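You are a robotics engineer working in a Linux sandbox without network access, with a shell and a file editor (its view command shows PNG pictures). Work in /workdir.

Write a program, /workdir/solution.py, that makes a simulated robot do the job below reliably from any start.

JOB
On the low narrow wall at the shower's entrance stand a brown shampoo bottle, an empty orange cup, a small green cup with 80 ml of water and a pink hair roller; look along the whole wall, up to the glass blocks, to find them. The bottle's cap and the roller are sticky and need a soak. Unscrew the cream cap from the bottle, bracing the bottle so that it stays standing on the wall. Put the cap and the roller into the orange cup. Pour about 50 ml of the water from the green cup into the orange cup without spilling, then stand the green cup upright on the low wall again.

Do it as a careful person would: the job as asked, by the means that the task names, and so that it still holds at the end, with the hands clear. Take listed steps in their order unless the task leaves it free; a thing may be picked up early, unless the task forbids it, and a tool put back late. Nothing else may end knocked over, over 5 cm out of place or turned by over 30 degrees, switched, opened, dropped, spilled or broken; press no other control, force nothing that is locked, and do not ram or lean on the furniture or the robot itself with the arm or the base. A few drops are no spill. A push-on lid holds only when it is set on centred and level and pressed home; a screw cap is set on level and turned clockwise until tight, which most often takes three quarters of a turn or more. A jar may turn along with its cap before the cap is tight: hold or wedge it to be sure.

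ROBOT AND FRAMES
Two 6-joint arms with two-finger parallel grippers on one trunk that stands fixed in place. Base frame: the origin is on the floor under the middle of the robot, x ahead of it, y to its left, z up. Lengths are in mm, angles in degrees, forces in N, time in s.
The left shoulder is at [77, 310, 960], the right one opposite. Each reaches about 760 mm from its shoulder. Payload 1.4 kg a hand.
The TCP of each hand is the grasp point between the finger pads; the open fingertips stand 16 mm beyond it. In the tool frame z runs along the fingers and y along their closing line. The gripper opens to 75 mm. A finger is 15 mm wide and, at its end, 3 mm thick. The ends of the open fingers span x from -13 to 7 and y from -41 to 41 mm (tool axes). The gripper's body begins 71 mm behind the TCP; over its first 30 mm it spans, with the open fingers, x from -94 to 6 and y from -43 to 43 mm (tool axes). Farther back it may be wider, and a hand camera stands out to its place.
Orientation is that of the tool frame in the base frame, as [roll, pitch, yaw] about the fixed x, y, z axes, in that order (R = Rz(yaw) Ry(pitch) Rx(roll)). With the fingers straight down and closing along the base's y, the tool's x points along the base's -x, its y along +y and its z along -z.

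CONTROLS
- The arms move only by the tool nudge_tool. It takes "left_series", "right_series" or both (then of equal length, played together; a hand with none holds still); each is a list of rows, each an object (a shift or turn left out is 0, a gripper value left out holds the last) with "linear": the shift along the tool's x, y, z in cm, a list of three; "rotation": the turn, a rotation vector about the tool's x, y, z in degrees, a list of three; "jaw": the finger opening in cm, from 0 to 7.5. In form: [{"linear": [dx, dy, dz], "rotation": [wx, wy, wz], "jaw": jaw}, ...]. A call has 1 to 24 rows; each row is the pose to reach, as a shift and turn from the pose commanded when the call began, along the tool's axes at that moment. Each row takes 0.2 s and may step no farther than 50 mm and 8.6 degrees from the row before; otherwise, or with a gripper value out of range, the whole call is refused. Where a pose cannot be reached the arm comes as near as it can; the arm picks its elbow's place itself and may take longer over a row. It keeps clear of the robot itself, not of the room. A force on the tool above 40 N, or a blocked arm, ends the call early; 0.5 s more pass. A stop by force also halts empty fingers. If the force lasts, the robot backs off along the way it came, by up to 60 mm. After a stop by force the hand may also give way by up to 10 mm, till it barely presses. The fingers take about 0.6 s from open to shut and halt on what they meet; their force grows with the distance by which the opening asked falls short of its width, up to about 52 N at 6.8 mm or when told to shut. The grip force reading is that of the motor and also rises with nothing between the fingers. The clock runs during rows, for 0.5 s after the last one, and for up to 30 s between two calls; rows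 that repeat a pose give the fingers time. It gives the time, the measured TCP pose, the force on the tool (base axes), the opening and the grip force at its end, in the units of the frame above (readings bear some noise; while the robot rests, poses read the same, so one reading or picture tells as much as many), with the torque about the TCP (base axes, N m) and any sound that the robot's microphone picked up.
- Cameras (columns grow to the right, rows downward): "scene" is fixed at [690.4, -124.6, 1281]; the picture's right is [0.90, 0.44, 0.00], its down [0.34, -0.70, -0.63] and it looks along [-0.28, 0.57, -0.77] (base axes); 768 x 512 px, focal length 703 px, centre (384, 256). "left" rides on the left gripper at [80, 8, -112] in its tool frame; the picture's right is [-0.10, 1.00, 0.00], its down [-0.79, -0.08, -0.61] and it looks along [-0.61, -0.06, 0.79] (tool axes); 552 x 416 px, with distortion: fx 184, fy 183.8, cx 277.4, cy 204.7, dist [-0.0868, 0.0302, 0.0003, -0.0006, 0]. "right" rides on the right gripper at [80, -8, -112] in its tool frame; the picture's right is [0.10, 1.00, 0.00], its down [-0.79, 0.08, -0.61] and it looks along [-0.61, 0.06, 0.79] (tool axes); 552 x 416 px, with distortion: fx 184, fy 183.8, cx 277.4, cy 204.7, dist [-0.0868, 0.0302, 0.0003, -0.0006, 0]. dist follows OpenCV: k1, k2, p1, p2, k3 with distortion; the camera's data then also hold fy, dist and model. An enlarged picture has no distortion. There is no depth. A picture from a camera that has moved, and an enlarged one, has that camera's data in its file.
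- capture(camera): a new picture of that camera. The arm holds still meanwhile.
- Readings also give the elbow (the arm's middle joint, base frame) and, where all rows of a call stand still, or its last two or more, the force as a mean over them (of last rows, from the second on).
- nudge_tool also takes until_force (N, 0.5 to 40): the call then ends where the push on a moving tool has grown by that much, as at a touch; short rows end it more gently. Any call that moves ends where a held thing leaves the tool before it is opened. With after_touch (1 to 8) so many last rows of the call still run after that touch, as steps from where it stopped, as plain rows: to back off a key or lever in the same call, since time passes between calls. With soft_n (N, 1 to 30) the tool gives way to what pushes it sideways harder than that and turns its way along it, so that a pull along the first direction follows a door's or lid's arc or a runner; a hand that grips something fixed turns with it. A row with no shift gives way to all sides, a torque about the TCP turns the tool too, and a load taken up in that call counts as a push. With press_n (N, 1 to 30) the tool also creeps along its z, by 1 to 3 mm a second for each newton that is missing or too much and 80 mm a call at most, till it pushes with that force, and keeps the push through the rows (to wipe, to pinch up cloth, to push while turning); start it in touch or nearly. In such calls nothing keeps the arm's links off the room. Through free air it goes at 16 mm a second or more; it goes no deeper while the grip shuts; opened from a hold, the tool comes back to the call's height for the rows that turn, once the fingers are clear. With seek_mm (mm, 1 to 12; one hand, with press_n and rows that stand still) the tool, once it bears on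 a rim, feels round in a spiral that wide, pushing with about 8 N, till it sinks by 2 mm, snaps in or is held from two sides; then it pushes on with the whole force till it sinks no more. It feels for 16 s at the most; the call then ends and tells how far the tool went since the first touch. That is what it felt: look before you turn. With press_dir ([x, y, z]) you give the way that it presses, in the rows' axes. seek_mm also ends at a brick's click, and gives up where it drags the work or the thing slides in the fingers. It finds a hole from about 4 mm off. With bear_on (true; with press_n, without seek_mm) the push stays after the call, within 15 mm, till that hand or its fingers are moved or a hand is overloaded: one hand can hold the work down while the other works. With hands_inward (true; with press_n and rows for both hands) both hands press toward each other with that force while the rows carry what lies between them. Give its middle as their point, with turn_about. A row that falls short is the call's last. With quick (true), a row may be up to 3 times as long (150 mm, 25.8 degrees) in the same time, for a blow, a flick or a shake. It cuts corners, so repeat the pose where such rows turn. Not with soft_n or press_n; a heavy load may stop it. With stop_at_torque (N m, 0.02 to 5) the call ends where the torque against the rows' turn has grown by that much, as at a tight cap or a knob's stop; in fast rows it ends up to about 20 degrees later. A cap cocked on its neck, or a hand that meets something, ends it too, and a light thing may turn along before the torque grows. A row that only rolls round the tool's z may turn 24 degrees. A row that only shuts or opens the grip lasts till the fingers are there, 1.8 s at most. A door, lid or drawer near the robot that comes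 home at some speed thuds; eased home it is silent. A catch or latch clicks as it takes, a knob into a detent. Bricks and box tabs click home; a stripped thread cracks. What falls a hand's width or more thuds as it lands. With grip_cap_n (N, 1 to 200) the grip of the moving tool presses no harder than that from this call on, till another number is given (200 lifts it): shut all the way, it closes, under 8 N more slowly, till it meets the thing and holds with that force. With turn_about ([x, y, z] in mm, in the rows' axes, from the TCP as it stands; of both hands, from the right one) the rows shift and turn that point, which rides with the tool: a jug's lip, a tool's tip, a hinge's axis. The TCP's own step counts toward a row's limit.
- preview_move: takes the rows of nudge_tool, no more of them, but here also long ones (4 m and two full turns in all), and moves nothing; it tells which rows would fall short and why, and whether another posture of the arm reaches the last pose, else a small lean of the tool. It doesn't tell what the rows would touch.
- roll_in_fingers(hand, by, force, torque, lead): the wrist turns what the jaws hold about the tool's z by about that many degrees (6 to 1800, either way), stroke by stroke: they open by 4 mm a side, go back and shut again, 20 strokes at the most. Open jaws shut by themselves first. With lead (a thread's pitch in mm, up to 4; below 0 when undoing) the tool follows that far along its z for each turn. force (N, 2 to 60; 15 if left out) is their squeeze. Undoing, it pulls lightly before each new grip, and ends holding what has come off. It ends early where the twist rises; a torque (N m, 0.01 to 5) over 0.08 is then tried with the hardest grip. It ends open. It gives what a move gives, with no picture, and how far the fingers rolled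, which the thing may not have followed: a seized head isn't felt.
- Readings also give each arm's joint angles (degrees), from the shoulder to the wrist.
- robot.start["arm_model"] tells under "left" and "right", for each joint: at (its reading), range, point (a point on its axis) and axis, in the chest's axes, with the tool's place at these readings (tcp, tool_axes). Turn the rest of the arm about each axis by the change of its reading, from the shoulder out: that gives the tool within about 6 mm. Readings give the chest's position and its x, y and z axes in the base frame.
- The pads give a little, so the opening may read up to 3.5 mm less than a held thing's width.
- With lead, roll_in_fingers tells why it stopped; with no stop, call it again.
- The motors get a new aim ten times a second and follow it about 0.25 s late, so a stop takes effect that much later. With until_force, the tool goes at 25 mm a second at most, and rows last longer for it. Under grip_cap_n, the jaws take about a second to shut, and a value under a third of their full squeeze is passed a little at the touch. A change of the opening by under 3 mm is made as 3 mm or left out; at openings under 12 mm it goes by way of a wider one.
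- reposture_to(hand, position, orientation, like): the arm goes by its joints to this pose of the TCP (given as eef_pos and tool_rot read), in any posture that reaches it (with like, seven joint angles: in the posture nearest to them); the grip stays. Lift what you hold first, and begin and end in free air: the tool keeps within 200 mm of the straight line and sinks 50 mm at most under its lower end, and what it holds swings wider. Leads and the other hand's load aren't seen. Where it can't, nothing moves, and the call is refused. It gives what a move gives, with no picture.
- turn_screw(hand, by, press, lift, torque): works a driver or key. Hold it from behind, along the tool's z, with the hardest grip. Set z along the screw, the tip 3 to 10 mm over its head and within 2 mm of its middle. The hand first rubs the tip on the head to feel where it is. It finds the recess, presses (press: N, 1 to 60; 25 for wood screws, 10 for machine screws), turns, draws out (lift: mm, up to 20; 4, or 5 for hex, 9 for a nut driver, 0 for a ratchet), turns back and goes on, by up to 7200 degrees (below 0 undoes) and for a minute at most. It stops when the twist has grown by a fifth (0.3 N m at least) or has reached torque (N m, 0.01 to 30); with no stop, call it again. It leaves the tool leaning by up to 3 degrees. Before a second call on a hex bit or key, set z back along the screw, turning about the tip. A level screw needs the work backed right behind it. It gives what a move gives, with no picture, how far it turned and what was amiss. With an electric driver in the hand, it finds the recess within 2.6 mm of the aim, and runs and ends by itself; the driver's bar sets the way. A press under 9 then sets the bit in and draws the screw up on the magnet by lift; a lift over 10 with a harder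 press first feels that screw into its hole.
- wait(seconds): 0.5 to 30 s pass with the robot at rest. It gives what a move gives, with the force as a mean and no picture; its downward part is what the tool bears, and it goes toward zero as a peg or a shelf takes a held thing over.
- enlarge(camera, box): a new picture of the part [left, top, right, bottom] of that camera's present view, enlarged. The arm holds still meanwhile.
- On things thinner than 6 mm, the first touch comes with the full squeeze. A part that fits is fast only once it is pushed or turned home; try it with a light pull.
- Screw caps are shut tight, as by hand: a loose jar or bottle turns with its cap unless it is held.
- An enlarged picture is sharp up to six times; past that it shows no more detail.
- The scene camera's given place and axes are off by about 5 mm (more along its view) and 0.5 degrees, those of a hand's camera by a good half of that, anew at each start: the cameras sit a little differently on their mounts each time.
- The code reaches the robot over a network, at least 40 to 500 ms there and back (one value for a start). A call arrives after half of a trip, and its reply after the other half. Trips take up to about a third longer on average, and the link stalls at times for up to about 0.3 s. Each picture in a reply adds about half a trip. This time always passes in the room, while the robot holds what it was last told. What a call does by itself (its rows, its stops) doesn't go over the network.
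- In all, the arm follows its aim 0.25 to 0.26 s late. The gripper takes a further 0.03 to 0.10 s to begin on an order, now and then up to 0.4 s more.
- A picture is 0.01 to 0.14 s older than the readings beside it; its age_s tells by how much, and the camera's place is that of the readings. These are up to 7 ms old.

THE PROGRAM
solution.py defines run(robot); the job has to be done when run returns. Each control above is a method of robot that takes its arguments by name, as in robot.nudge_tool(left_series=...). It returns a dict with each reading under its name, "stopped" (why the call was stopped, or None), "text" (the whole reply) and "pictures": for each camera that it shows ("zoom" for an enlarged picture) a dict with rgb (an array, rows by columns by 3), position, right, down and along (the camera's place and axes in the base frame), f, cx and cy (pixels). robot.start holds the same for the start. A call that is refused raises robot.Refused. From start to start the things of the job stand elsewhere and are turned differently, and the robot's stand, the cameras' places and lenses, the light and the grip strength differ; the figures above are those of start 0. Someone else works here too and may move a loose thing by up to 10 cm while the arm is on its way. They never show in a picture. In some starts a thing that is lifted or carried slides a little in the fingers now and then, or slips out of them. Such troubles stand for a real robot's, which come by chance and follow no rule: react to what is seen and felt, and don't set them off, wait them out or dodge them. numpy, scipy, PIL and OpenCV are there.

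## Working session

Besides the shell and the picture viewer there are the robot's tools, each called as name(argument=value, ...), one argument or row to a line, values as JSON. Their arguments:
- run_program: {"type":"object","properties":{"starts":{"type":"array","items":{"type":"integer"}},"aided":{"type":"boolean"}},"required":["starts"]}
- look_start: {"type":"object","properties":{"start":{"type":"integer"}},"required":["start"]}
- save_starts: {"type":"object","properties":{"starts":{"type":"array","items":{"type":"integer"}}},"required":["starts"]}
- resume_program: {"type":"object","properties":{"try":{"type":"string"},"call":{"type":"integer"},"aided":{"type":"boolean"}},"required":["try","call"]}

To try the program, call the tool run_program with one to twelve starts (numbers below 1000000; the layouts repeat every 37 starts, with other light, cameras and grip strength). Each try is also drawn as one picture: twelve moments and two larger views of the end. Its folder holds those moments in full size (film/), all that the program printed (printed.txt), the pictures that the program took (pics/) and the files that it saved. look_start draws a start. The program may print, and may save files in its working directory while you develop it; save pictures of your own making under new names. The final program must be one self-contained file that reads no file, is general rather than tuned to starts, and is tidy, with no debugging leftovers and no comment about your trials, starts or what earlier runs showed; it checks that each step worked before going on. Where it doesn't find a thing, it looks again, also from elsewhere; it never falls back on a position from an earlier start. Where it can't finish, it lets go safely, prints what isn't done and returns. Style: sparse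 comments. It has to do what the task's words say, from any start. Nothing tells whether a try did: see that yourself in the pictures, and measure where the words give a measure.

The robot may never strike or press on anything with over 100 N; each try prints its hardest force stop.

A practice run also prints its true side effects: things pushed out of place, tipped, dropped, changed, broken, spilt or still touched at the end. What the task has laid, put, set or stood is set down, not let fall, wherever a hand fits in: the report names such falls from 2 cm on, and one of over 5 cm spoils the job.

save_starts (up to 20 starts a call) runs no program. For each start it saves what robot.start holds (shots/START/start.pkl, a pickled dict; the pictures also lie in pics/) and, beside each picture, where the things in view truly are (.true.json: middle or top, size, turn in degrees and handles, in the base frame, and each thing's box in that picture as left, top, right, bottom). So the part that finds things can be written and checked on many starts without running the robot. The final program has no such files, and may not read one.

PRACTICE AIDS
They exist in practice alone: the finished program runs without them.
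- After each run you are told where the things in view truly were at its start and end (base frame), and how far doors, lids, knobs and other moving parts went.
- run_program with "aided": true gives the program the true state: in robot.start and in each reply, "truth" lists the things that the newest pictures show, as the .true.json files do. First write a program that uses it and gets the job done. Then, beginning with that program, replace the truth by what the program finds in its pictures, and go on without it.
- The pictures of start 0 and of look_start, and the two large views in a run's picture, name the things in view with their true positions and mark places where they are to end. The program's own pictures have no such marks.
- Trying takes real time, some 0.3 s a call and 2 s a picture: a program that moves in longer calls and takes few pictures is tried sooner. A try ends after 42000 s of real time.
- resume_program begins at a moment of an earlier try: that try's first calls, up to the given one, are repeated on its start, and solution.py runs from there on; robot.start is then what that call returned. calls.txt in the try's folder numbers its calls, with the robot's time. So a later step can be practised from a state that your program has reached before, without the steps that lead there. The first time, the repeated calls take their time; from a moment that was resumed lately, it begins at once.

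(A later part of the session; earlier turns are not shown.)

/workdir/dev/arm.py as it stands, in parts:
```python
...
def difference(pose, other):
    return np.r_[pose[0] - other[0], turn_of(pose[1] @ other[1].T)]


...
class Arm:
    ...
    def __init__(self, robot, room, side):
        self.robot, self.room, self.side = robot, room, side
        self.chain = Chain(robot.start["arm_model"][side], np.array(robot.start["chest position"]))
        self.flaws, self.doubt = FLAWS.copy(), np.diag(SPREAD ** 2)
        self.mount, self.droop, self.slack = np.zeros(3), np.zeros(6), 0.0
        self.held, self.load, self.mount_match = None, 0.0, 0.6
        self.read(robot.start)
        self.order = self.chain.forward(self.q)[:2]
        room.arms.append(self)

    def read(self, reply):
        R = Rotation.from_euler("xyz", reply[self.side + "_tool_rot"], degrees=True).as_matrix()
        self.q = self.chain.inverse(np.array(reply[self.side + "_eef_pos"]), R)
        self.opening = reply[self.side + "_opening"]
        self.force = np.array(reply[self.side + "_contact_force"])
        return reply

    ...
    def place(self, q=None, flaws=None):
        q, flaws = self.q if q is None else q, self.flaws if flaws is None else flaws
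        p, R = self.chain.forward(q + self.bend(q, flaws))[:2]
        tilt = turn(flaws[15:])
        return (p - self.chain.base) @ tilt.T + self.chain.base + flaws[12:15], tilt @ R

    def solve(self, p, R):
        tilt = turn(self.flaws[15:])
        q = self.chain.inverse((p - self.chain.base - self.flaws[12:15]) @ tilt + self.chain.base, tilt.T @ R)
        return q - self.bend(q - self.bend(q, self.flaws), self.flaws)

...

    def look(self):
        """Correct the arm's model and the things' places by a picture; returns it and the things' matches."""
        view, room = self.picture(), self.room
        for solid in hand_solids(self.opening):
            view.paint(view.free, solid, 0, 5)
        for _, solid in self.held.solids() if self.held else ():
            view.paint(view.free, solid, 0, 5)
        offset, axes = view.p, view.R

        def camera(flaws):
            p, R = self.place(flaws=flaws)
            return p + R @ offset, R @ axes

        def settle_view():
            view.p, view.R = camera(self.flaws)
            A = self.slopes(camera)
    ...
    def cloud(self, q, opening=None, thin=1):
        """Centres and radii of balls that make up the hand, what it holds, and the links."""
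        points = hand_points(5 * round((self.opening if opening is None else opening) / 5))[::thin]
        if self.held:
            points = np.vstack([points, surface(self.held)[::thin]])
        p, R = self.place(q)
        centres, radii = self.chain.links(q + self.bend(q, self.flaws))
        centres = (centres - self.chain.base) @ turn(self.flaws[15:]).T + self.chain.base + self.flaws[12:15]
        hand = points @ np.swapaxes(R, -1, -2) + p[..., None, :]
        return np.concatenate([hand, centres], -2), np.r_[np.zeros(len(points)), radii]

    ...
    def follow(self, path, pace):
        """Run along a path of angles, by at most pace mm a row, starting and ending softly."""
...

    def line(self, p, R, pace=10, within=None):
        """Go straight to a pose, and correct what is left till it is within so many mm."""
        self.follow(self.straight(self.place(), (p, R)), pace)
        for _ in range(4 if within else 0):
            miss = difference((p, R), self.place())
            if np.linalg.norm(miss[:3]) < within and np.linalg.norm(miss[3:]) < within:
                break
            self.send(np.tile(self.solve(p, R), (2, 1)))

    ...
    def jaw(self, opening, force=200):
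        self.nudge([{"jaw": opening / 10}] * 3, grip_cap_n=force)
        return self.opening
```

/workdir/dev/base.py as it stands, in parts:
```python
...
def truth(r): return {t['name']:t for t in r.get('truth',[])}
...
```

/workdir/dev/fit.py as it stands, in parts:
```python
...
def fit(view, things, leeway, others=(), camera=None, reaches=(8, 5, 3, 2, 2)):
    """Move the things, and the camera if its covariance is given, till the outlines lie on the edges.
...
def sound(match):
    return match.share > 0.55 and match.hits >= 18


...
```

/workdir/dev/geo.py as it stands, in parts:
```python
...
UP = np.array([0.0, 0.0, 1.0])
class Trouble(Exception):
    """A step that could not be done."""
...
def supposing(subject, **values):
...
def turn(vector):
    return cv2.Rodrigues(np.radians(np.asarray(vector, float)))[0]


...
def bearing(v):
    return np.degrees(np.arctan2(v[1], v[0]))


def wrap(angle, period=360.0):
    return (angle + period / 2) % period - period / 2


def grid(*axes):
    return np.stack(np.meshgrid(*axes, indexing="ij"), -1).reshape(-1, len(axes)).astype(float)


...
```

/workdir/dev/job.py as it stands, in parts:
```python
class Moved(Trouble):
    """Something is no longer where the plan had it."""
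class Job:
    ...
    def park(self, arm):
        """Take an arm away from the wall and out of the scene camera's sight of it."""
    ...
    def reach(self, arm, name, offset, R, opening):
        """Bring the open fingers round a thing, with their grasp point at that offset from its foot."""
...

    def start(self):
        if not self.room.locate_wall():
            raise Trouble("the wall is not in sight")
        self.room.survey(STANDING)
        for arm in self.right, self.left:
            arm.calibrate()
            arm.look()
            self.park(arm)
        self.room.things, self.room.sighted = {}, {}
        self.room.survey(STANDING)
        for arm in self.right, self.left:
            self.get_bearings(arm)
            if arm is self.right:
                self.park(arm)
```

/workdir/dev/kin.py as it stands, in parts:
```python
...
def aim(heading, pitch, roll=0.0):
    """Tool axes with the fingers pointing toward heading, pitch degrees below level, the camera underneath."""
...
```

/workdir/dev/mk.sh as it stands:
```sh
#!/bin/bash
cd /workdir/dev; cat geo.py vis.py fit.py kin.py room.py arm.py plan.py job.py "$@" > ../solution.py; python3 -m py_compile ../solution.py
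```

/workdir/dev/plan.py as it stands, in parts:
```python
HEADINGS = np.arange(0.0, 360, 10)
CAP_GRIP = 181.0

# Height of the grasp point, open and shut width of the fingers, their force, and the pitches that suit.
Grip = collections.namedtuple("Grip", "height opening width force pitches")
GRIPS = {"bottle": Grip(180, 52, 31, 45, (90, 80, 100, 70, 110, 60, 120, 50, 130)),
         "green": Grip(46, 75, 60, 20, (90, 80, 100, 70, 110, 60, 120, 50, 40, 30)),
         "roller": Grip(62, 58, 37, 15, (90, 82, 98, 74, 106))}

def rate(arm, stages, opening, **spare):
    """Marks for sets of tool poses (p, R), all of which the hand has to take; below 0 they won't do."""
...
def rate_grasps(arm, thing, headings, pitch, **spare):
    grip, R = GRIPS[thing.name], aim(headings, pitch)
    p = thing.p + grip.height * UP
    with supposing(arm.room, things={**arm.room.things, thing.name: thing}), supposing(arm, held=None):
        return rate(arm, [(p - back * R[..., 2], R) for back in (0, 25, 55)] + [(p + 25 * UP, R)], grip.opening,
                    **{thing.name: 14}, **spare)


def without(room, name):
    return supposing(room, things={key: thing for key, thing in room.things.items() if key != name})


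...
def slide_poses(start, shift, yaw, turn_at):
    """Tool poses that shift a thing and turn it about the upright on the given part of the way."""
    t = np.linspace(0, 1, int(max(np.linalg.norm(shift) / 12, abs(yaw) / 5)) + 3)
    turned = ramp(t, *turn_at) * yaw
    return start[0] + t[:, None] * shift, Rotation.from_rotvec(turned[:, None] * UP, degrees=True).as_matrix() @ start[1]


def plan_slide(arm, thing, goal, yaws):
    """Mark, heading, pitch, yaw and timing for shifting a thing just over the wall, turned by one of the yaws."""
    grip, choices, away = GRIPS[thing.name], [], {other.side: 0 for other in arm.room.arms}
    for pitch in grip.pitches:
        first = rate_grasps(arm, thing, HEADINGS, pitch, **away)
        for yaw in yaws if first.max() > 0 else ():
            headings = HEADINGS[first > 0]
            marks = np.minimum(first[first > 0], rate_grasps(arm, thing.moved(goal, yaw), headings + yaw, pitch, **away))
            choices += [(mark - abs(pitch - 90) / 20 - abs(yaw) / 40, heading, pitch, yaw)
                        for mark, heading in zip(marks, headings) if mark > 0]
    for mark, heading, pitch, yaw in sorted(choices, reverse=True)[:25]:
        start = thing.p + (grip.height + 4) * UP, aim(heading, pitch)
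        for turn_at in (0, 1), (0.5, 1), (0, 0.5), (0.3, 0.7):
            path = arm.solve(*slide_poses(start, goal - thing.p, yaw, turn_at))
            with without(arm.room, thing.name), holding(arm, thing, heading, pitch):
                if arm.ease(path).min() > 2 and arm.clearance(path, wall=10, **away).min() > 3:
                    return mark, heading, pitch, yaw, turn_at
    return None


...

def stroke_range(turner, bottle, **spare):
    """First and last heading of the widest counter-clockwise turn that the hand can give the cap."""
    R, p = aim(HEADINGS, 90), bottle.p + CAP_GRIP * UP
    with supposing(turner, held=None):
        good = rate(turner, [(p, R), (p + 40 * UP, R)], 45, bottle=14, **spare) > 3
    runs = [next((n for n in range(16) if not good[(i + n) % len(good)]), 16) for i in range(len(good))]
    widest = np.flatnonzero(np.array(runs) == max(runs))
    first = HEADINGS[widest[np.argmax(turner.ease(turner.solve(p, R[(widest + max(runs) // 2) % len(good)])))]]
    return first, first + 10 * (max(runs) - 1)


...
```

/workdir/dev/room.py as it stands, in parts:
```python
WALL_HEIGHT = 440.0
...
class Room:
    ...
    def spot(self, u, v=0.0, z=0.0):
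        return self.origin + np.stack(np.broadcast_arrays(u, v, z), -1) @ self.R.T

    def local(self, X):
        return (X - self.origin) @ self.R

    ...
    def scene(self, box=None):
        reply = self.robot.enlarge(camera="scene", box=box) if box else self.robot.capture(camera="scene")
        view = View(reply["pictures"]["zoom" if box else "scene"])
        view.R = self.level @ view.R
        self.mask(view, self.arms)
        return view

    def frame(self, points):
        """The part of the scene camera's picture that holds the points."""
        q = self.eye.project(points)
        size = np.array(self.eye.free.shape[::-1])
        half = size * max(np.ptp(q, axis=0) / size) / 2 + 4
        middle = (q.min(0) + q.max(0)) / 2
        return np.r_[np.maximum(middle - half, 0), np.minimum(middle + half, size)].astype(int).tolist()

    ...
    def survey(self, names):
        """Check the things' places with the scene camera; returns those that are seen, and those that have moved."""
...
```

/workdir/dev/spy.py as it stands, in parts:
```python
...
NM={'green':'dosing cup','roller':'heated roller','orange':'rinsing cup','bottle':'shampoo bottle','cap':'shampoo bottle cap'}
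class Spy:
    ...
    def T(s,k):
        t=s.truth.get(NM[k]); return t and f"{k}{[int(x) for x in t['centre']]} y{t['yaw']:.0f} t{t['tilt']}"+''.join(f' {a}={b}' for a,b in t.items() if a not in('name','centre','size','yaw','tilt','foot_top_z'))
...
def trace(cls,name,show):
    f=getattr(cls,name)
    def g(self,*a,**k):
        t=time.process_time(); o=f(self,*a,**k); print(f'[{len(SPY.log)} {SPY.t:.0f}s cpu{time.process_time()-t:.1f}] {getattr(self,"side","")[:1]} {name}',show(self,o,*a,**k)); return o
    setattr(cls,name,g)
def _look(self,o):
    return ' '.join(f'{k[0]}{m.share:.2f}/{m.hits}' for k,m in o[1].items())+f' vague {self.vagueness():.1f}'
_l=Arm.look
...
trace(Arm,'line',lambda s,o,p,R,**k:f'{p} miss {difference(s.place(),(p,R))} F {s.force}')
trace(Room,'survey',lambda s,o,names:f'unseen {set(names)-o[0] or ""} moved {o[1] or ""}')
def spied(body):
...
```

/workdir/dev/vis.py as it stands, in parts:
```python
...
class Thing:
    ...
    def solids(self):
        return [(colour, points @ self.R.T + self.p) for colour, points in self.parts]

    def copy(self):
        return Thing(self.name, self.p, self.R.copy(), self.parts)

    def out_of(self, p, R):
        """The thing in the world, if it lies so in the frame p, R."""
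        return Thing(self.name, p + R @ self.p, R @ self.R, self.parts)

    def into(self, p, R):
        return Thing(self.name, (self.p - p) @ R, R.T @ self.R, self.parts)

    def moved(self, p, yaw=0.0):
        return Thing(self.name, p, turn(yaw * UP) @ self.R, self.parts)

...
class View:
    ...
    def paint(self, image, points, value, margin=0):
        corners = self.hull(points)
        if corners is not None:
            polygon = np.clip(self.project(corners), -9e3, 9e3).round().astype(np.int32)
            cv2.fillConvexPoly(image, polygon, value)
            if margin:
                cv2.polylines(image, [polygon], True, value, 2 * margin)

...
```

View /workdir/runs/009_start1/film.png

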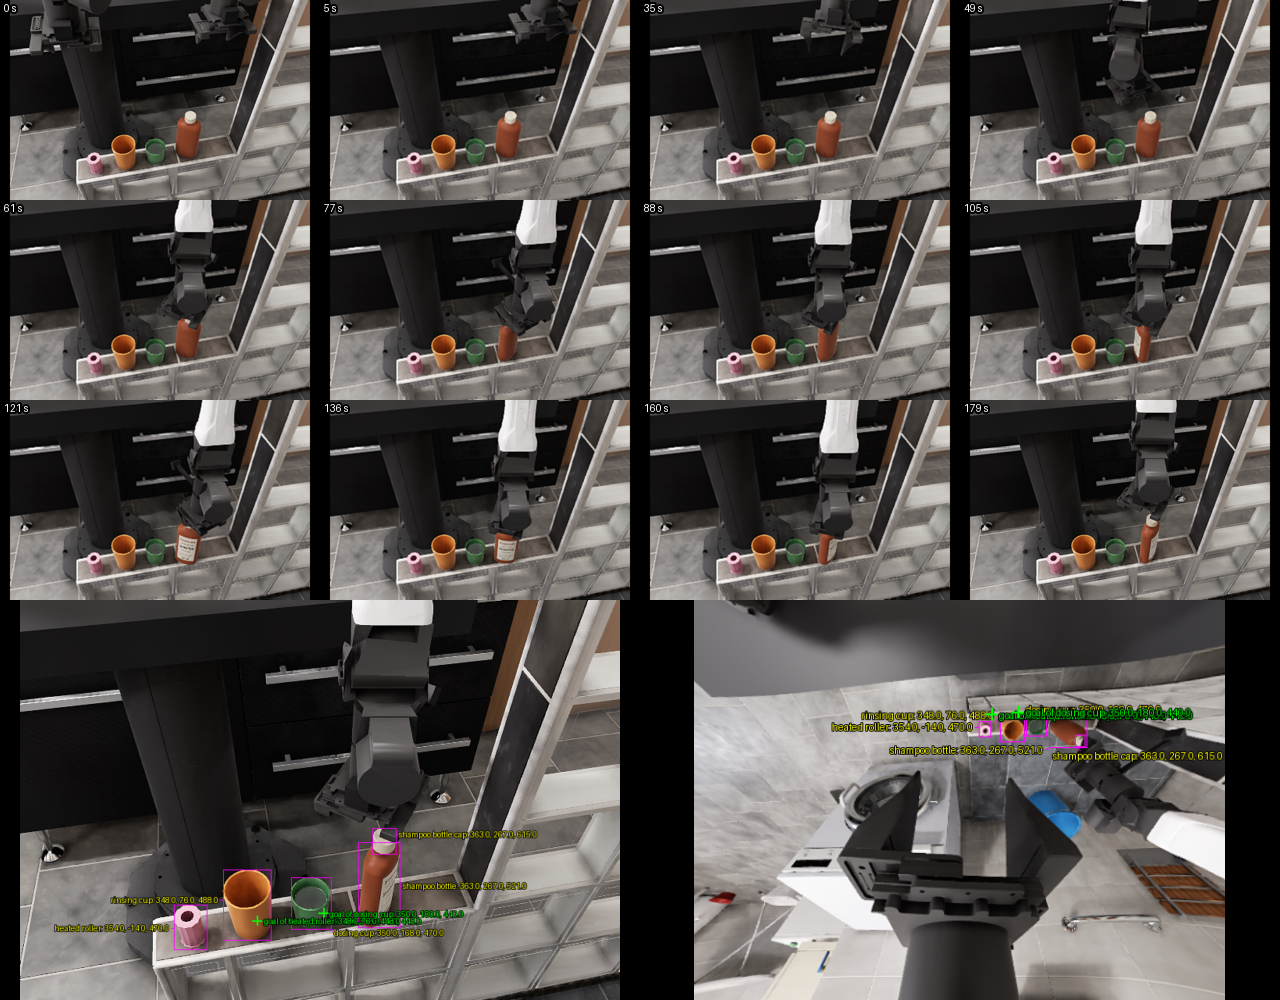

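```bash
cd /workdir/dev && python3 - <<'E'
s=open('plan.py').read()
a=s.index("def stroke_range(")
s=s[:a]+'''def plan_stroke(turner, bottle):
    """Sweep, pitch and first heading of a wide counter-clockwise turn that the hand can give the cap."""
    p, choices = bottle.p + CAP_GRIP * UP, []
    for pitch in 90, 100, 110, 80:
        R = aim(HEADINGS, pitch)
        marks = rate(turner, [(p - back * R[..., 2], R) for back in (0, 30)], 42, bottle=14)
        runs = np.minimum.accumulate([np.roll(marks, -n) for n in range(13)])
        worth = np.where(runs > 5, np.arange(13)[:, None] + runs / 2, 0) - abs(pitch - 90) / 8
        steps, first = np.unravel_index(worth.argmax(), worth.shape)
        choices.append((worth.max(), 10 * steps, pitch, HEADINGS[first]))
    return max(choices)[1:]


def brace_pose(bottle, heading, pitch, height, short):
    p = bottle.p + np.multiply.outer(height, UP) - aim(heading, 0)[..., 2] * np.asarray(short)[..., None]
    return p, aim(heading, pitch)


def plan_brace(holder, turner, bottle, headings):
    """Mark and stance for holding the bottle by its flat sides while the other hand turns the cap."""
    choices = np.array([(heading, *stance) for stance in STANCES for heading in headings])
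    p, R = brace_pose(bottle, *choices.T)
    with without(holder.room, "bottle"):
        marks = rate(holder, [(p - back * R[..., 2], R) for back in (0, 30, 60)], 62, **{turner.side: 0})
    marks = np.where(marks > 0, np.minimum(marks, 10) - np.arange(len(marks)) // len(headings) / 2, -99)
    for k in np.argsort(-marks)[:5]:
        placed = bottle.moved(bottle.p, wrap(choices[k, 0] - bearing(bottle.R[:, 0]), 180))
        with supposing(holder, q=holder.solve(p[k], R[k]), opening=40), among(holder.room, placed):
            sweep = plan_stroke(turner, placed)[0] if marks[k] > -99 else 0
        if sweep >= 60:
            return marks[k] + sweep / 20, tuple(choices[k])
    return None
'''
s=s.replace('''CAP_GRIP = 181.0
''','''CAP_GRIP = 181.0

# Ways to hold the bottle, the firmest first: pitch, height, and how far the grasp point stays short of its axis.
STANCES = ((10, 95, 14), (10, 110, 20), (15, 95, 20), (20, 80, 20), (15, 110, 22), (20, 95, 24), (15, 122, 27),
           (20, 110, 27), (20, 120, 28), (22, 126, 30))
''')
s=s.replace('''    with supposing(arm.room, things={**arm.room.things, thing.name: thing}), supposing(arm, held=None):''','''    with among(arm.room, thing), supposing(arm, held=None):''')
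s=s.replace('''def without(room, name):''','''def among(room, thing):
    return supposing(room, things={**room.things, thing.name: thing})


def without(room, name):''')
s=s.replace('''GRIPS = {''','''GRIPS = {"orange": Grip(78, 75, 67, 12, (50, 60, 40, 30, 70, 80, 90, 110, 130)),
         ''').replace('''         "bottle": Grip(180''','''         "bottle": Grip(180''')
s=s.replace('(grip.height + 4) * UP','(grip.height + HOVER) * UP').replace("CAP_GRIP = 181.0\n","CAP_GRIP = 181.0\nHOVER = 6.0\n")
open('plan.py','w').write(s)

s=open('arm.py').read()
s=s.replace('''        for _, solid in self.held.solids() if self.held else ():
            view.paint(view.free, solid, 0, 5)
''','''        if self.held:
            self.check_held(view)
''')
s=s.replace('''    def look(self):''','''    def check_held(self, view):
        """See how the held thing lies in the fingers, and mask it."""
        thing = self.held.copy()
        (self.held_match,), _ = fit(view, [thing], [[8, 2, 8, 3, 8, 3]], reaches=(10, 6, 4, 3, 2, 2))
        if sound(self.held_match):
            self.held = thing
        for _, solid in self.held.solids():
            view.paint(view.free, solid, 0, 5)

    def look(self):''')
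s=s.replace("self.held, self.load, self.mount_match = None, 0.0, 0.6","self.held, self.held_match, self.load, self.mount_match = None, None, 0.0, 0.6")
s=s.replace('''    def line(self, p, R''','''    def sweep(self, places, turns, pace):
        self.follow(np.vstack([self.q, self.solve(places, turns)[1:]]), pace)

    def upright_at(self, foot, R):
        """The tool pose near R that has the held thing upright, with its foot there."""
        R = turn(np.degrees(np.cross(R @ self.held.R[:, 2], UP))) @ R
        return foot - R @ self.held.p, R

    def line(self, p, R''')
open('arm.py','w').write(s)

s=open('job.py').read()
s=s.replace('''    def start(self):''','''    def pick(self, arm, name, heading, pitch):
        grip = GRIPS[name]
        self.reach(arm, name, grip.height * UP, aim(heading, pitch), grip.opening)
        if abs(arm.jaw(0, grip.force) - grip.width + 1) > 5:
            raise Trouble(f"the fingers did not close on the {name} as they should")
        arm.held, arm.load = self.room.things.pop(name).into(*arm.place()), grip.mass
        arm.held.p[1] = 0
        self.room.sighted.pop(name, None)

    def let_go(self, arm, opening):
        arm.jaw(opening)
        arm.held, arm.load, arm.droop = None, 0.0, np.zeros(6)

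    def withdraw(self, arm, back=55):
        p, R = arm.place()
        arm.line(p - back * R[:, 2], R)

    def set_down(self, arm, foot, R):
        """Stand the held thing on the wall from just above, and draw the hand back."""
        for _ in range(2):
            arm.look()
            arm.line(*arm.upright_at(foot + HOVER * UP, R), pace=6, within=1.5)
        arm.line(*arm.upright_at(foot - 1.5 * UP, R), pace=3)
        thing = arm.held.out_of(*arm.place())
        self.room.things[thing.name] = Thing(thing.name, np.r_[thing.p[:2], WALL_HEIGHT],
                                             turn(bearing(thing.R[:, 0]) * UP), thing.parts)
        self.let_go(arm, GRIPS[thing.name].opening)
        self.withdraw(arm)
        matches = arm.look()[1]
        if thing.name not in self.room.survey([thing.name])[0] and not sound(matches[thing.name]):
            raise Moved(f"the {thing.name} does not show where it was set down")

    def slide(self, arm, goal, plan):
        """Shift the bottle along the wall, its foot barely off it."""
        _, heading, pitch, yaw, turn_at = plan
        self.pick(arm, "bottle", heading, pitch)
        p, R = arm.place()
        arm.line(p + HOVER * UP, R, pace=3, within=1.5)
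        arm.look()
        shift = (goal - arm.held.out_of(*arm.place()).p) * [1, 1, 0]
        arm.sweep(*slide_poses(arm.place(), shift, yaw, turn_at), pace=10)
        self.set_down(arm, goal, aim(heading + yaw, pitch))

    def brace(self, holder, stance):
        bottle = self.room.things["bottle"]
        p, R = brace_pose(bottle, *stance)
        self.reach(holder, "bottle", p - bottle.p, R, 62)
        if not 32 < holder.jaw(0, 30) < 47:
            raise Trouble("the fingers did not close on the bottle's flat sides")

    def start(self):''')
open('job.py','w').write(s)
s=open('plan.py').read()
s=s.replace('"height opening width force pitches"','"height opening width force mass pitches"').replace("67, 12, (","67, 12, 0.05, (").replace("31, 45, (","31, 45, 0.28, (").replace("60, 20, (","60, 20, 0.1, (").replace("37, 15, (","37, 15, 0.02, (")
s=s.replace("their force, and the pitches that suit.","their force, the mass, and the pitches that suit.")
open('plan.py','w').write(s)
s=open('spy.py').read()
s=s.replace("""    return ' '.join(f'{k[0]}""","""    return (f'held {self.held_match.share:.2f}/{self.held_match.hits} {self.held.p} {self.held.R[:,2]*57.3} ' if self.held else '')+' '.join(f'{k[0]}""")
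s=s.replace("trace(Room,","trace(Arm,'jaw',lambda s,o,*a:f'{a} {o}')\ntrace(Room,")
open('spy.py','w').write(s)
E
cat > e7.py <<'E'
@spied
def run(robot):
    job=Job(robot); job.start(); room=job.room; L,Rr=job.left,job.right
    b=room.things['bottle']; u=room.local(b.p)[0]; goal=room.spot(min(u,room.local(room.things['green'].p)[0]+85))
    bb=b.moved(goal); mark,stance=plan_brace(Rr,L,bb,bearing(bb.p-Rr.chain.base)+np.arange(-30,31,10)); print(mark,stance)
    yaw=wrap(stance[0]-bearing(b.R[:,0]),180)
    plan=plan_slide(L,b,goal,[yaw,yaw-180*np.sign(yaw)]); print(plan)
    job.slide(L,goal,plan); print(robot.T('bottle'),room.things['bottle'].p,bearing(room.things['bottle'].R[:,0]))
    job.park(L)
    job.brace(Rr,stance); print(robot.T('bottle'))
    Rr.look()
    sweep,pitch,h0=plan_stroke(L,room.things['bottle']); print(sweep,pitch,h0)
    job.reach(L,'bottle',CAP_GRIP*UP,aim(h0,pitch),44)
    p=L.place()[0]; rise=0
    for k in range(9):
        L.jaw(0,40); a=L.place(); print(robot.T('bottle'),robot.T('cap'))
        hs=h0+np.linspace(0,sweep,13)
        L.sweep(p+np.linspace(rise,rise+3,13)[:,None]*UP,aim(hs,pitch),pace=20); room.scene(room.box)
        print('  stroke',k,difference(L.place(),a),L.force,robot.log[-2][2]['left_ft_torque'],robot.log[-2][2]['right_ft_torque'],robot.T('bottle'),robot.T('cap'))
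        L.line(p+(rise+9)*UP,aim(hs[-1],pitch),pace=3); room.scene(room.box)
        print('  pull',L.place()[0]-p,L.force,robot.T('bottle'),robot.T('cap'))
        if robot.truth[NM['cap']]['centre'][2]-robot.truth[NM['bottle']]['centre'][2]>94+9: break
        L.line(p+(rise+1)*UP,aim(hs[-1],pitch),pace=3); L.jaw(42); L.droop=np.zeros(6); rise+=0.8
        L.sweep(p+np.full((13,1),rise)*UP,aim(hs[::-1],pitch),pace=25); L.line(p+rise*UP,aim(h0,pitch),within=1.2)
    L.line(p+60*UP,L.place()[1]); robot.enlarge(camera='scene',box=room.frame(room.things['bottle'].p+grid((-50,50),(-50,50),(120,260))))
    L.look(); Rr.look()
E
./mk.sh spy.py e7.py
```

```text
(no output)
```

run_program(
  starts=[29],
  aided=true,
)

```text
start 29: the program ran to its end; ended at 47 s after 24 calls; force stops 0; side effects: none; picture: runs/010_start29/film.png
truly, at the start (base frame, mm): shampoo bottle middle [363.0, 206.0, 521.0], turned -105.0 degrees; shampoo bottle cap middle [363.0, 206.0, 615.0], turned -105.0 degrees; rinsing cup middle [346.0, -34.0, 488.0], turned 70.0 degrees; heated roller middle [360.0, -114.0, 470.0], turned -21.0 degrees; dosing cup middle [333.0, 63.0, 470.0], turned 92.0 degrees; shower ledge top [350.0, 80.0, 440.0], turned 0.0 degrees
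truly, at the end (base frame, mm): shampoo bottle middle [363.0, 206.0, 521.0], turned -105.0 degrees; shampoo bottle cap middle [363.0, 206.0, 615.0], turned -105.0 degrees; rinsing cup middle [346.0, -34.0, 488.0], turned 70.0 degrees; heated roller middle [360.0, -114.0, 470.0], turned -21.0 degrees; dosing cup middle [333.0, 63.0, 470.0], turned 92.0 degrees; shower ledge top [350.0, 80.0, 440.0], turned 0.0 degrees
[2 0s cpu0.4]  survey unseen  moved {'green', 'roller', 'orange', 'bottle'}
[3 0s cpu0.1] r calibrate (array([ 1.4, -0.5,  3.6]), 0.95)
[4 0s] r look o0.88/28 g0.77/20 r1.00/18 b0.75/36 vague 2.9 jump [-10.7  -3.   -1.7   2.3   1.8   2.2] things 0.0 0.0 0.0 1.3
[5 6s cpu0.0] r travel q [ 40. -19. 116.  54.   2.  54.] err [0.25, -0.48, 0.11, -0.17, 0.15, 0.06]
[6 6s cpu0.1] l calibrate (array([-0.1,  0.5, -2.4]), 0.86)
[7 6s] l look o1.00/39 g0.77/23 r1.00/11 b0.65/30 vague 3.9 jump [-9.1  0.1 -1.5  1.1  0.7 -0.8] things 0.2 0.0 0.0 0.0
[8 11s cpu0.0] l travel q [-33. -16. 112.  54.  -2.   1.] err [0.08, 0.16, -0.12, -0.08, -0.24, -0.02]
[9 11s cpu0.3]  survey unseen  moved {'green', 'roller', 'orange', 'bottle'}
[11 20s cpu0.0] r travel q [ 33.  24. 150. -12.   4. -66.] err [-0.13, 0.35, 0.15, -0.18, 0.31, 0.03]
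[12 20s cpu0.1] r calibrate (array([ 1.4, -0.5,  3.6]), 0.95)
[13 20s] r look o1.00/40 g0.88/14 r1.00/29 b1.00/28 vague 2.4 jump [-1.1 -2.4  1.7 -0.3 -0.4 -0.1] things 0.4 0.0 0.0 0.0
[14 27s cpu0.0] r travel q [ 29.  48. 113.   8.  14.   0.] err [-0.04, 0.08, 0.37, -0.48, -0.15, -0.19]
[15 27s cpu0.1] r calibrate (array([ 1.4, -0.5,  3.6]), 0.95)
[16 27s] r look o0.95/55 g1.00/28 r1.00/37 b0.75/46 vague 1.6 jump [-0.1 -2.3 -0.5 -0.1 -0.2  0.1] things 0.4 0.0 0.8 2.9
[17 33s cpu0.0] r travel q [ 35. -14. 111.  55.  -2.   3.] err [-0.29, -0.12, -0.12, 0.19, 0.5, -0.15]
[18 38s cpu0.0] l travel q [-21.  24. 147.  -8. -10.  26.] err [0.29, 0.54, 0.06, -0.14, 0.07, 0.15]
[19 38s cpu0.1] l calibrate (array([ 0.1,  1.1, -2.1]), 0.97)
[20 38s] l look o0.96/22 g0.97/34 r0.00/0 b0.83/72 vague 2.0 jump [-0.6  1.5  1.   0.4 -0.4  0.2] things 0.0 0.7 0.0 2.4
[22 46s cpu0.0] l travel q [-33.  47. 100.  33.  -2. -64.] err [-0.06, 0.24, -0.03, 0.08, -0.05, -0.06]
[23 46s cpu0.1] l calibrate (array([ 0.1,  1.1, -2.1]), 0.97)
[24 46s] l look o0.81/42 g1.00/36 r0.96/26 b0.76/39 vague 1.7 jump [ 0.7 -3.7 -1.  -0.1  0.3 -0. ] things 1.3 0.4 0.0 1.0
Traceback (most recent call last):
  File "solution.py", line 1304, in run
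    try: body(SPY)
         ~~~~^^^^^
  File "solution.py", line 1312, in run
    bb=b.moved(goal); mark,stance=plan_brace(Rr,L,bb,bearing(bb.p-Rr.chain.base)+np.arange(-30,31,10)); print(mark,stance)
                      ^^^^^^^^^^^
TypeError: cannot unpack non-iterable NoneType object
```

```bash
cd /workdir && tail -n +22 runs/010_start29/printed.txt | cut -c1-190 | head -90
```

```text
Traceback (most recent call last):
  File "solution.py", line 1304, in run
    try: body(SPY)
         ~~~~^^^^^
  File "solution.py", line 1312, in run
    bb=b.moved(goal); mark,stance=plan_brace(Rr,L,bb,bearing(bb.p-Rr.chain.base)+np.arange(-30,31,10)); print(mark,stance)
                      ^^^^^^^^^^^
TypeError: cannot unpack non-iterable NoneType object
```

```bash
cd /workdir/dev; wc -l *.py; cat mk.sh; cat geo.py vis.py
```

```text
   311 arm.py
    61 base.py
    30 e1.py
    21 e2.py
    32 e3.py
    66 e4.py
    45 e5.py
    24 e6.py
    26 e7.py
   133 fit.py
    70 geo.py
   161 job.py
   134 kin.py
    16 mock.py
   128 plan.py
   104 room.py
    40 shapefit.py
    48 spy.py
    36 t_dbg.py
    16 t_find.py
    39 t_flex.py
    32 t_flex2.py
    28 t_hand.py
    17 t_mock1.py
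    10 t_reach.py
    11 t_reach2.py
    11 t_rect.py
    23 t_self.py
    16 t_self2.py
    19 t_tip.py
    29 t_tip2.py
    24 t_wall.py
    25 t_wall2.py
    54 v0.py
   218 vis.py
  2058 total
#!/bin/bash
cd /workdir/dev; cat geo.py vis.py fit.py kin.py room.py arm.py plan.py job.py "$@" > ../solution.py; python3 -m py_compile ../solution.py
import collections
import contextlib
import functools
import itertools

import cv2
import numpy as np
from scipy.spatial import ConvexHull, cKDTree
from scipy.spatial.transform import Rotation

UP = np.array([0.0, 0.0, 1.0])


class Trouble(Exception):
    """A step that could not be done."""


@contextlib.contextmanager
def supposing(subject, **values):
    before = {name: getattr(subject, name) for name in values}
    vars(subject).update(values)
    try:
        yield
    finally:
        vars(subject).update(before)


def unit(v):
    v = np.asarray(v, float)
    return v / np.linalg.norm(v, axis=-1, keepdims=True)


def turn(vector):
    return cv2.Rodrigues(np.radians(np.asarray(vector, float)))[0]


def turn_of(R):
    return Rotation.from_matrix(R).as_rotvec(degrees=True)


def upright(columns):
    u, _, vt = np.linalg.svd(np.column_stack(columns))
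    return u @ vt


def bearing(v):
    return np.degrees(np.arctan2(v[1], v[0]))


def wrap(angle, period=360.0):
    return (angle + period / 2) % period - period / 2


def grid(*axes):
    return np.stack(np.meshgrid(*axes, indexing="ij"), -1).reshape(-1, len(axes)).astype(float)


def ramp(x, low, high):
    return np.clip((x - low) / (high - low), 0, 1)




def corner(*excess):
    """Signed distance to a solid from the distances to its faces."""
    return np.sqrt(sum(np.maximum(e, 0) ** 2 for e in excess)) + np.minimum(functools.reduce(np.maximum, excess), 0)


def box_distance(X, low, high):
    return corner(*(np.maximum(low[i] - X[..., i], X[..., i] - high[i]) for i in range(3)))
def lathe(*rings, power=2.0):
    """Corner points of a convex solid; a ring is (height, radius) or (height, half length, half width)."""
    t = np.linspace(0, 2 * np.pi, 32, endpoint=False)
    c, s = (np.sign(w) * np.abs(w) ** (2 / power) for w in (np.cos(t), np.sin(t)))
    return np.vstack([np.c_[r[1] * c, r[-1] * s, np.full(32, float(r[0]))] for r in rings])


SHAPES = {
    "orange": [("orange", lathe((0, 27.9), (95, 34)))],
    "green": [("green", lathe((0, 24.5), (60, 29.9)))],
    "roller": [("pink", lathe((0, 19.2), (2, 19.2))), ("pink", lathe((2, 17.5), (58, 17.5))),
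               ("pink", lathe((58, 19.2), (60, 19.2)))],
    "bottle": [("brown", lathe((0, 32.2, 19), (4, 34, 20.7), (139.5, 34, 20.7), (150, 30.6, 18.5),
                               (158, 23.6, 14), power=2.3)),
               ("cream", lathe((164.6, 15.5), (183.4, 15.5), (185.4, 14)))],
    "cap": [("cream", lathe((0, 15.5), (18.8, 15.5), (20.8, 14)))],
}

# Colour, narrowest and widest radius, height.
SIZES = {"orange": ("orange", 27.9, 34, 95), "green": ("green", 24.5, 29.9, 60), "roller": ("pink", 17.5, 19.2, 60),
         "bottle": ("brown", 20.7, 34, 158), "cap": ("cream", 15.5, 15.5, 20.8)}

# Hue, hue tolerance, saturation ramp, and a channel mix that drops at the outline.
COLOURS = {
    "orange": (28, 11, (0.3, 0.5), (1, 0, -1)),
    "brown": (13, 8, (0.3, 0.5), (1, -0.6, -0.4)),
    "green": (130, 25, (0.18, 0.32), (-0.6, 1, -0.4)),
    "pink": (322, 30, (0.05, 0.11), (0.55, -1, 0.45)),
    "cream": (52, 30, (0.005, 0.025), (0.3, 0.5, 0)),
    "dark": (0, 180, (-2, -1), (-0.3, -0.5, -0.2)),
}


class Thing:
    def __init__(self, name, p, R=None, parts=None):
        self.name, self.parts = name, list(parts or SHAPES[name])
        self.p = np.array(p, float)
        self.R = np.eye(3) if R is None else R

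    def solids(self):
        return [(colour, points @ self.R.T + self.p) for colour, points in self.parts]

    def copy(self):
        return Thing(self.name, self.p, self.R.copy(), self.parts)

    def out_of(self, p, R):
        """The thing in the world, if it lies so in the frame p, R."""
        return Thing(self.name, p + R @ self.p, R @ self.R, self.parts)

    def into(self, p, R):
        return Thing(self.name, (self.p - p) @ R, R.T @ self.R, self.parts)

    def moved(self, p, yaw=0.0):
        return Thing(self.name, p, turn(yaw * UP) @ self.R, self.parts)

    def distance(self, X):
        _, narrow, wide, height = SIZES[self.name]
        x, y, z = np.moveaxis((X - self.p) @ self.R, -1, 0)
        out = np.hypot(x, y)
        if self.name == "bottle":
            size = (np.abs(x / wide) ** 2.3 + np.abs(y / narrow) ** 2.3 + 1e-9) ** (-1 / 2.3)
            side = out * (1 - size * np.interp(z, (140, 150, 158), (1, 0.9, 0.7)))
            return np.minimum(corner(side, z - height), corner(out - 15.5, z - 186))
        side = out - np.interp(z, (0, height), (narrow, wide))
        return corner(np.abs(side + 1) - 1 if self.name == "orange" else side, z - height)


def sample(image, q, border=cv2.BORDER_CONSTANT):
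    flat = np.nan_to_num(np.clip(q.reshape(-1, 2), -9e3, 9e3)).astype(np.float32)
    count = len(flat)
    flat = np.vstack([flat, np.zeros((-count % 1024, 2), np.float32)]).reshape(-1, 1024, 2)
    out = cv2.remap(image, flat, None, cv2.INTER_LINEAR, borderMode=border)
    return out.reshape(-1, *image.shape[2:])[:count].reshape(q.shape[:-1] + image.shape[2:])


class View:
    """A picture without distortion and the pose of its camera."""

    def __init__(self, picture):
        self.raw = np.ascontiguousarray(picture["rgb"])
        self.f = picture["f"]
        self.centre = np.array([picture["cx"], picture["cy"]]) - 0.5
        self.p = np.array(picture["position"], float)
        self.R = upright([picture["right"], picture["down"], picture["along"]])
        rgb = self.raw.astype(np.float32)
        grey = rgb.mean(2)
        plain = (grey > 40) & (grey < 235) & (np.ptp(rgb, axis=2) < 0.22 * grey)
        cast = np.median(rgb[plain] / grey[plain, None], axis=0) if plain.sum() > 500 else 1
        cast = 1 + (cast - 1) * ramp(rgb.max(2, keepdims=True), 255, 200)
        self.rgb = cv2.GaussianBlur((rgb / cast).astype(np.float32), (0, 0), 0.7)
        self.hsv = cv2.cvtColor(self.rgb, cv2.COLOR_RGB2HSV)
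        self.free = np.zeros(grey.shape, np.float32)
        self.free[2:-2, 2:-2] = 1
        self.near = np.full(grey.shape, 1e4, np.float32)
        self.maps = {}

    def project(self, X):
        d = (X - self.p) @ self.R
        return d[..., :2] / np.maximum(d[..., 2:], 1) * self.f + self.centre

    def rays(self, q):
        return np.c_[(q - self.centre) / self.f, np.ones(len(q))]

    def likeness(self, colour):
        if colour not in self.maps:
            hue, tolerance, saturation, _ = COLOURS[colour]
            h, s, v = cv2.split(self.hsv)
            like = ramp(np.abs(wrap(h - hue)), tolerance + 7, tolerance) * ramp(s, *saturation)
            if colour == "cream":
                like *= ramp(s, 0.36, 0.26) * ramp(v, 60, 100)
            else:
                like *= ramp(v, 130, 40) if colour == "dark" else ramp(s * v, 6, 14)
            self.maps[colour] = like.astype(np.float32)
        return self.maps[colour]

    def hull(self, points):
        """Corners of a solid's outline, or None if it is not ahead of the camera."""
        points = points[(points - self.p) @ self.R[:, 2] > 8]
        if len(points) < 4:
            return None
        return points[cv2.convexHull(self.project(points).astype(np.float32), returnPoints=False)[:, 0]]

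    def paint(self, image, points, value, margin=0):
        corners = self.hull(points)
        if corners is not None:
            polygon = np.clip(self.project(corners), -9e3, 9e3).round().astype(np.int32)
            cv2.fillConvexPoly(image, polygon, value)
            if margin:
                cv2.polylines(image, [polygon], True, value, 2 * margin)

    def cover(self, centres, radii):
        """Note balls that hide what lies behind them."""
        depth = (centres - self.p) @ self.R[:, 2]
        spots = np.clip(self.project(centres), -9e3, 9e3).round().astype(int)
        for i in np.argsort(-depth):
            if depth[i] > radii[i]:
                cv2.circle(self.near, spots[i].tolist(), int(radii[i] * self.f / depth[i]), float(depth[i]), -1)

    def shows(self, X):
        q = self.project(X)
        return (sample(self.free, q) > 0.99) & (sample(self.near, q) > (X - self.p) @ self.R[:, 2])

    def outline(self, thing, others):
        """Per part: colour, the points of its outline that nothing hides, and their normals in the picture."""
        shown = self.free.copy()
        distance = lambda t: np.linalg.norm((t.p - self.p)[:2])
        for other in others:
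            if other.name != thing.name and distance(other) < distance(thing):
                for _, points in other.solids():
                    self.paint(shown, points, 0, 2)
        solids = thing.solids()
        found = []
        for i, (colour, points) in enumerate(solids):
            corners = self.hull(points)
            if corners is None or ((points - self.p) @ self.R[:, 2]).min() < 20:
                continue
            corners = np.vstack([corners, corners[:1]])
            steps = np.diff(self.project(corners), axis=0)
            run = np.r_[0, np.cumsum(np.hypot(*steps.T) + 1e-6)]
            at = np.linspace(0, run[-1], int(np.clip(run[-1] / 3, 16, 110)), endpoint=False)
            k = np.searchsorted(run, at, "right") - 1
            X = corners[k] + (corners[k + 1] - corners[k]) * ((at - run[k]) / np.diff(run)[k])[:, None]
            normals = unit(steps[k] + 1e-9) @ np.array([[0, -1], [1, 0]])
            seen = shown.copy()
            for j, (other_colour, other_points) in enumerate(solids):
                if j != i and colour != "cream":
                    self.paint(seen, other_points, 0, 2 if other_colour == "cream" else 0)
            keep = (sample(seen, self.project(X) + normals) > 0.99) & self.shows(X)
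            if keep.any():
                found.append((colour, X[keep], normals[keep]))
        return found

    def edges(self, colour, X, normals, reach):
        """How far along each normal the colour ends, and where such an end was found."""
        t = np.arange(-reach - 6, reach + 6.1, 0.5)
        q = self.project(X)[:, None] + normals[:, None] * t[:, None]
        like = sample(self.likeness(colour), q)
        key = sample(self.rgb, q) @ np.array(COLOURS[colour][3], np.float32)
        clear = sample(self.free, q)[:, 12:-12] > 0.99
        window = lambda a, shift: a[:, 12 + shift:len(t) - 12 + shift]
        inside = (window(like, -3) + window(like, -5) + window(like, -7)) / 3
        outside = np.minimum(window(like, 6), window(like, 9))
        drop = window(key, -1) - window(key, 1)
        if colour == "cream":
            drop = np.abs(drop)
        score = drop * inside * (1 - outside * (0.7 if colour in ("cream", "dark") else 1))
        t = t[12:-12]
        k = np.clip((score * clear / (1 + (t / reach) ** 2)).argmax(1), 1, len(t) - 2)
        i = np.arange(len(X))
        for _ in range(2):
            k = np.clip(k + np.argmax([drop[i, k - 1], drop[i, k], drop[i, k + 1]], 0) - 1, 1, len(t) - 2)
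        a, b, c = drop[i, k - 1], drop[i, k], drop[i, k + 1]
        offset = t[k] + 0.25 * np.clip((a - c) / np.minimum(a - 2 * b + c, -1e-6), -1, 1)
        return offset, (score[i, k] > 1.5) & clear[i, k] & (b >= np.maximum(a, c))

    def lines(self):
        return cv2.createLineSegmentDetector().detect(cv2.cvtColor(self.raw, cv2.COLOR_RGB2GRAY))[0]

    def align(self, room, scales):
        """Turn the camera till the straight edges in view run along the room's axes."""
        if self.lines is None:
            return np.zeros((3, 3))
        a, b = self.lines[:, 0, :2].astype(float), self.lines[:, 0, 2:].astype(float)
        length = np.hypot(*(a - b).T)
        keep = (length > 14) & (sample(self.free, (a + b) / 2) > 0.5)
        a, b, noise = self.rays(a[keep]), self.rays(b[keep]), np.hypot(0.15, 12 / length[keep])
        normal, middle, i = unit(np.cross(a, b)), unit(a + b), np.arange(len(a))
        for scale in np.repeat(scales, 2):
            axes = self.R.T @ room
            sine = np.sqrt(np.maximum(1 - (middle @ axes) ** 2, 0.02))
            errors = np.degrees(normal @ axes / sine)
            k = np.abs(errors).argmin(1)
            J = np.cross(normal @ self.R.T, room.T[k]) / sine[i, k][:, None]
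            w = 1 / noise ** 2 / (1 + (errors[i, k] / np.hypot(scale, noise)) ** 2) ** 2
            information = J.T @ (J * w[:, None])
            self.R = turn(-np.linalg.solve(information + np.eye(3), J.T @ (w * errors[i, k]))) @ self.R
        return information
```

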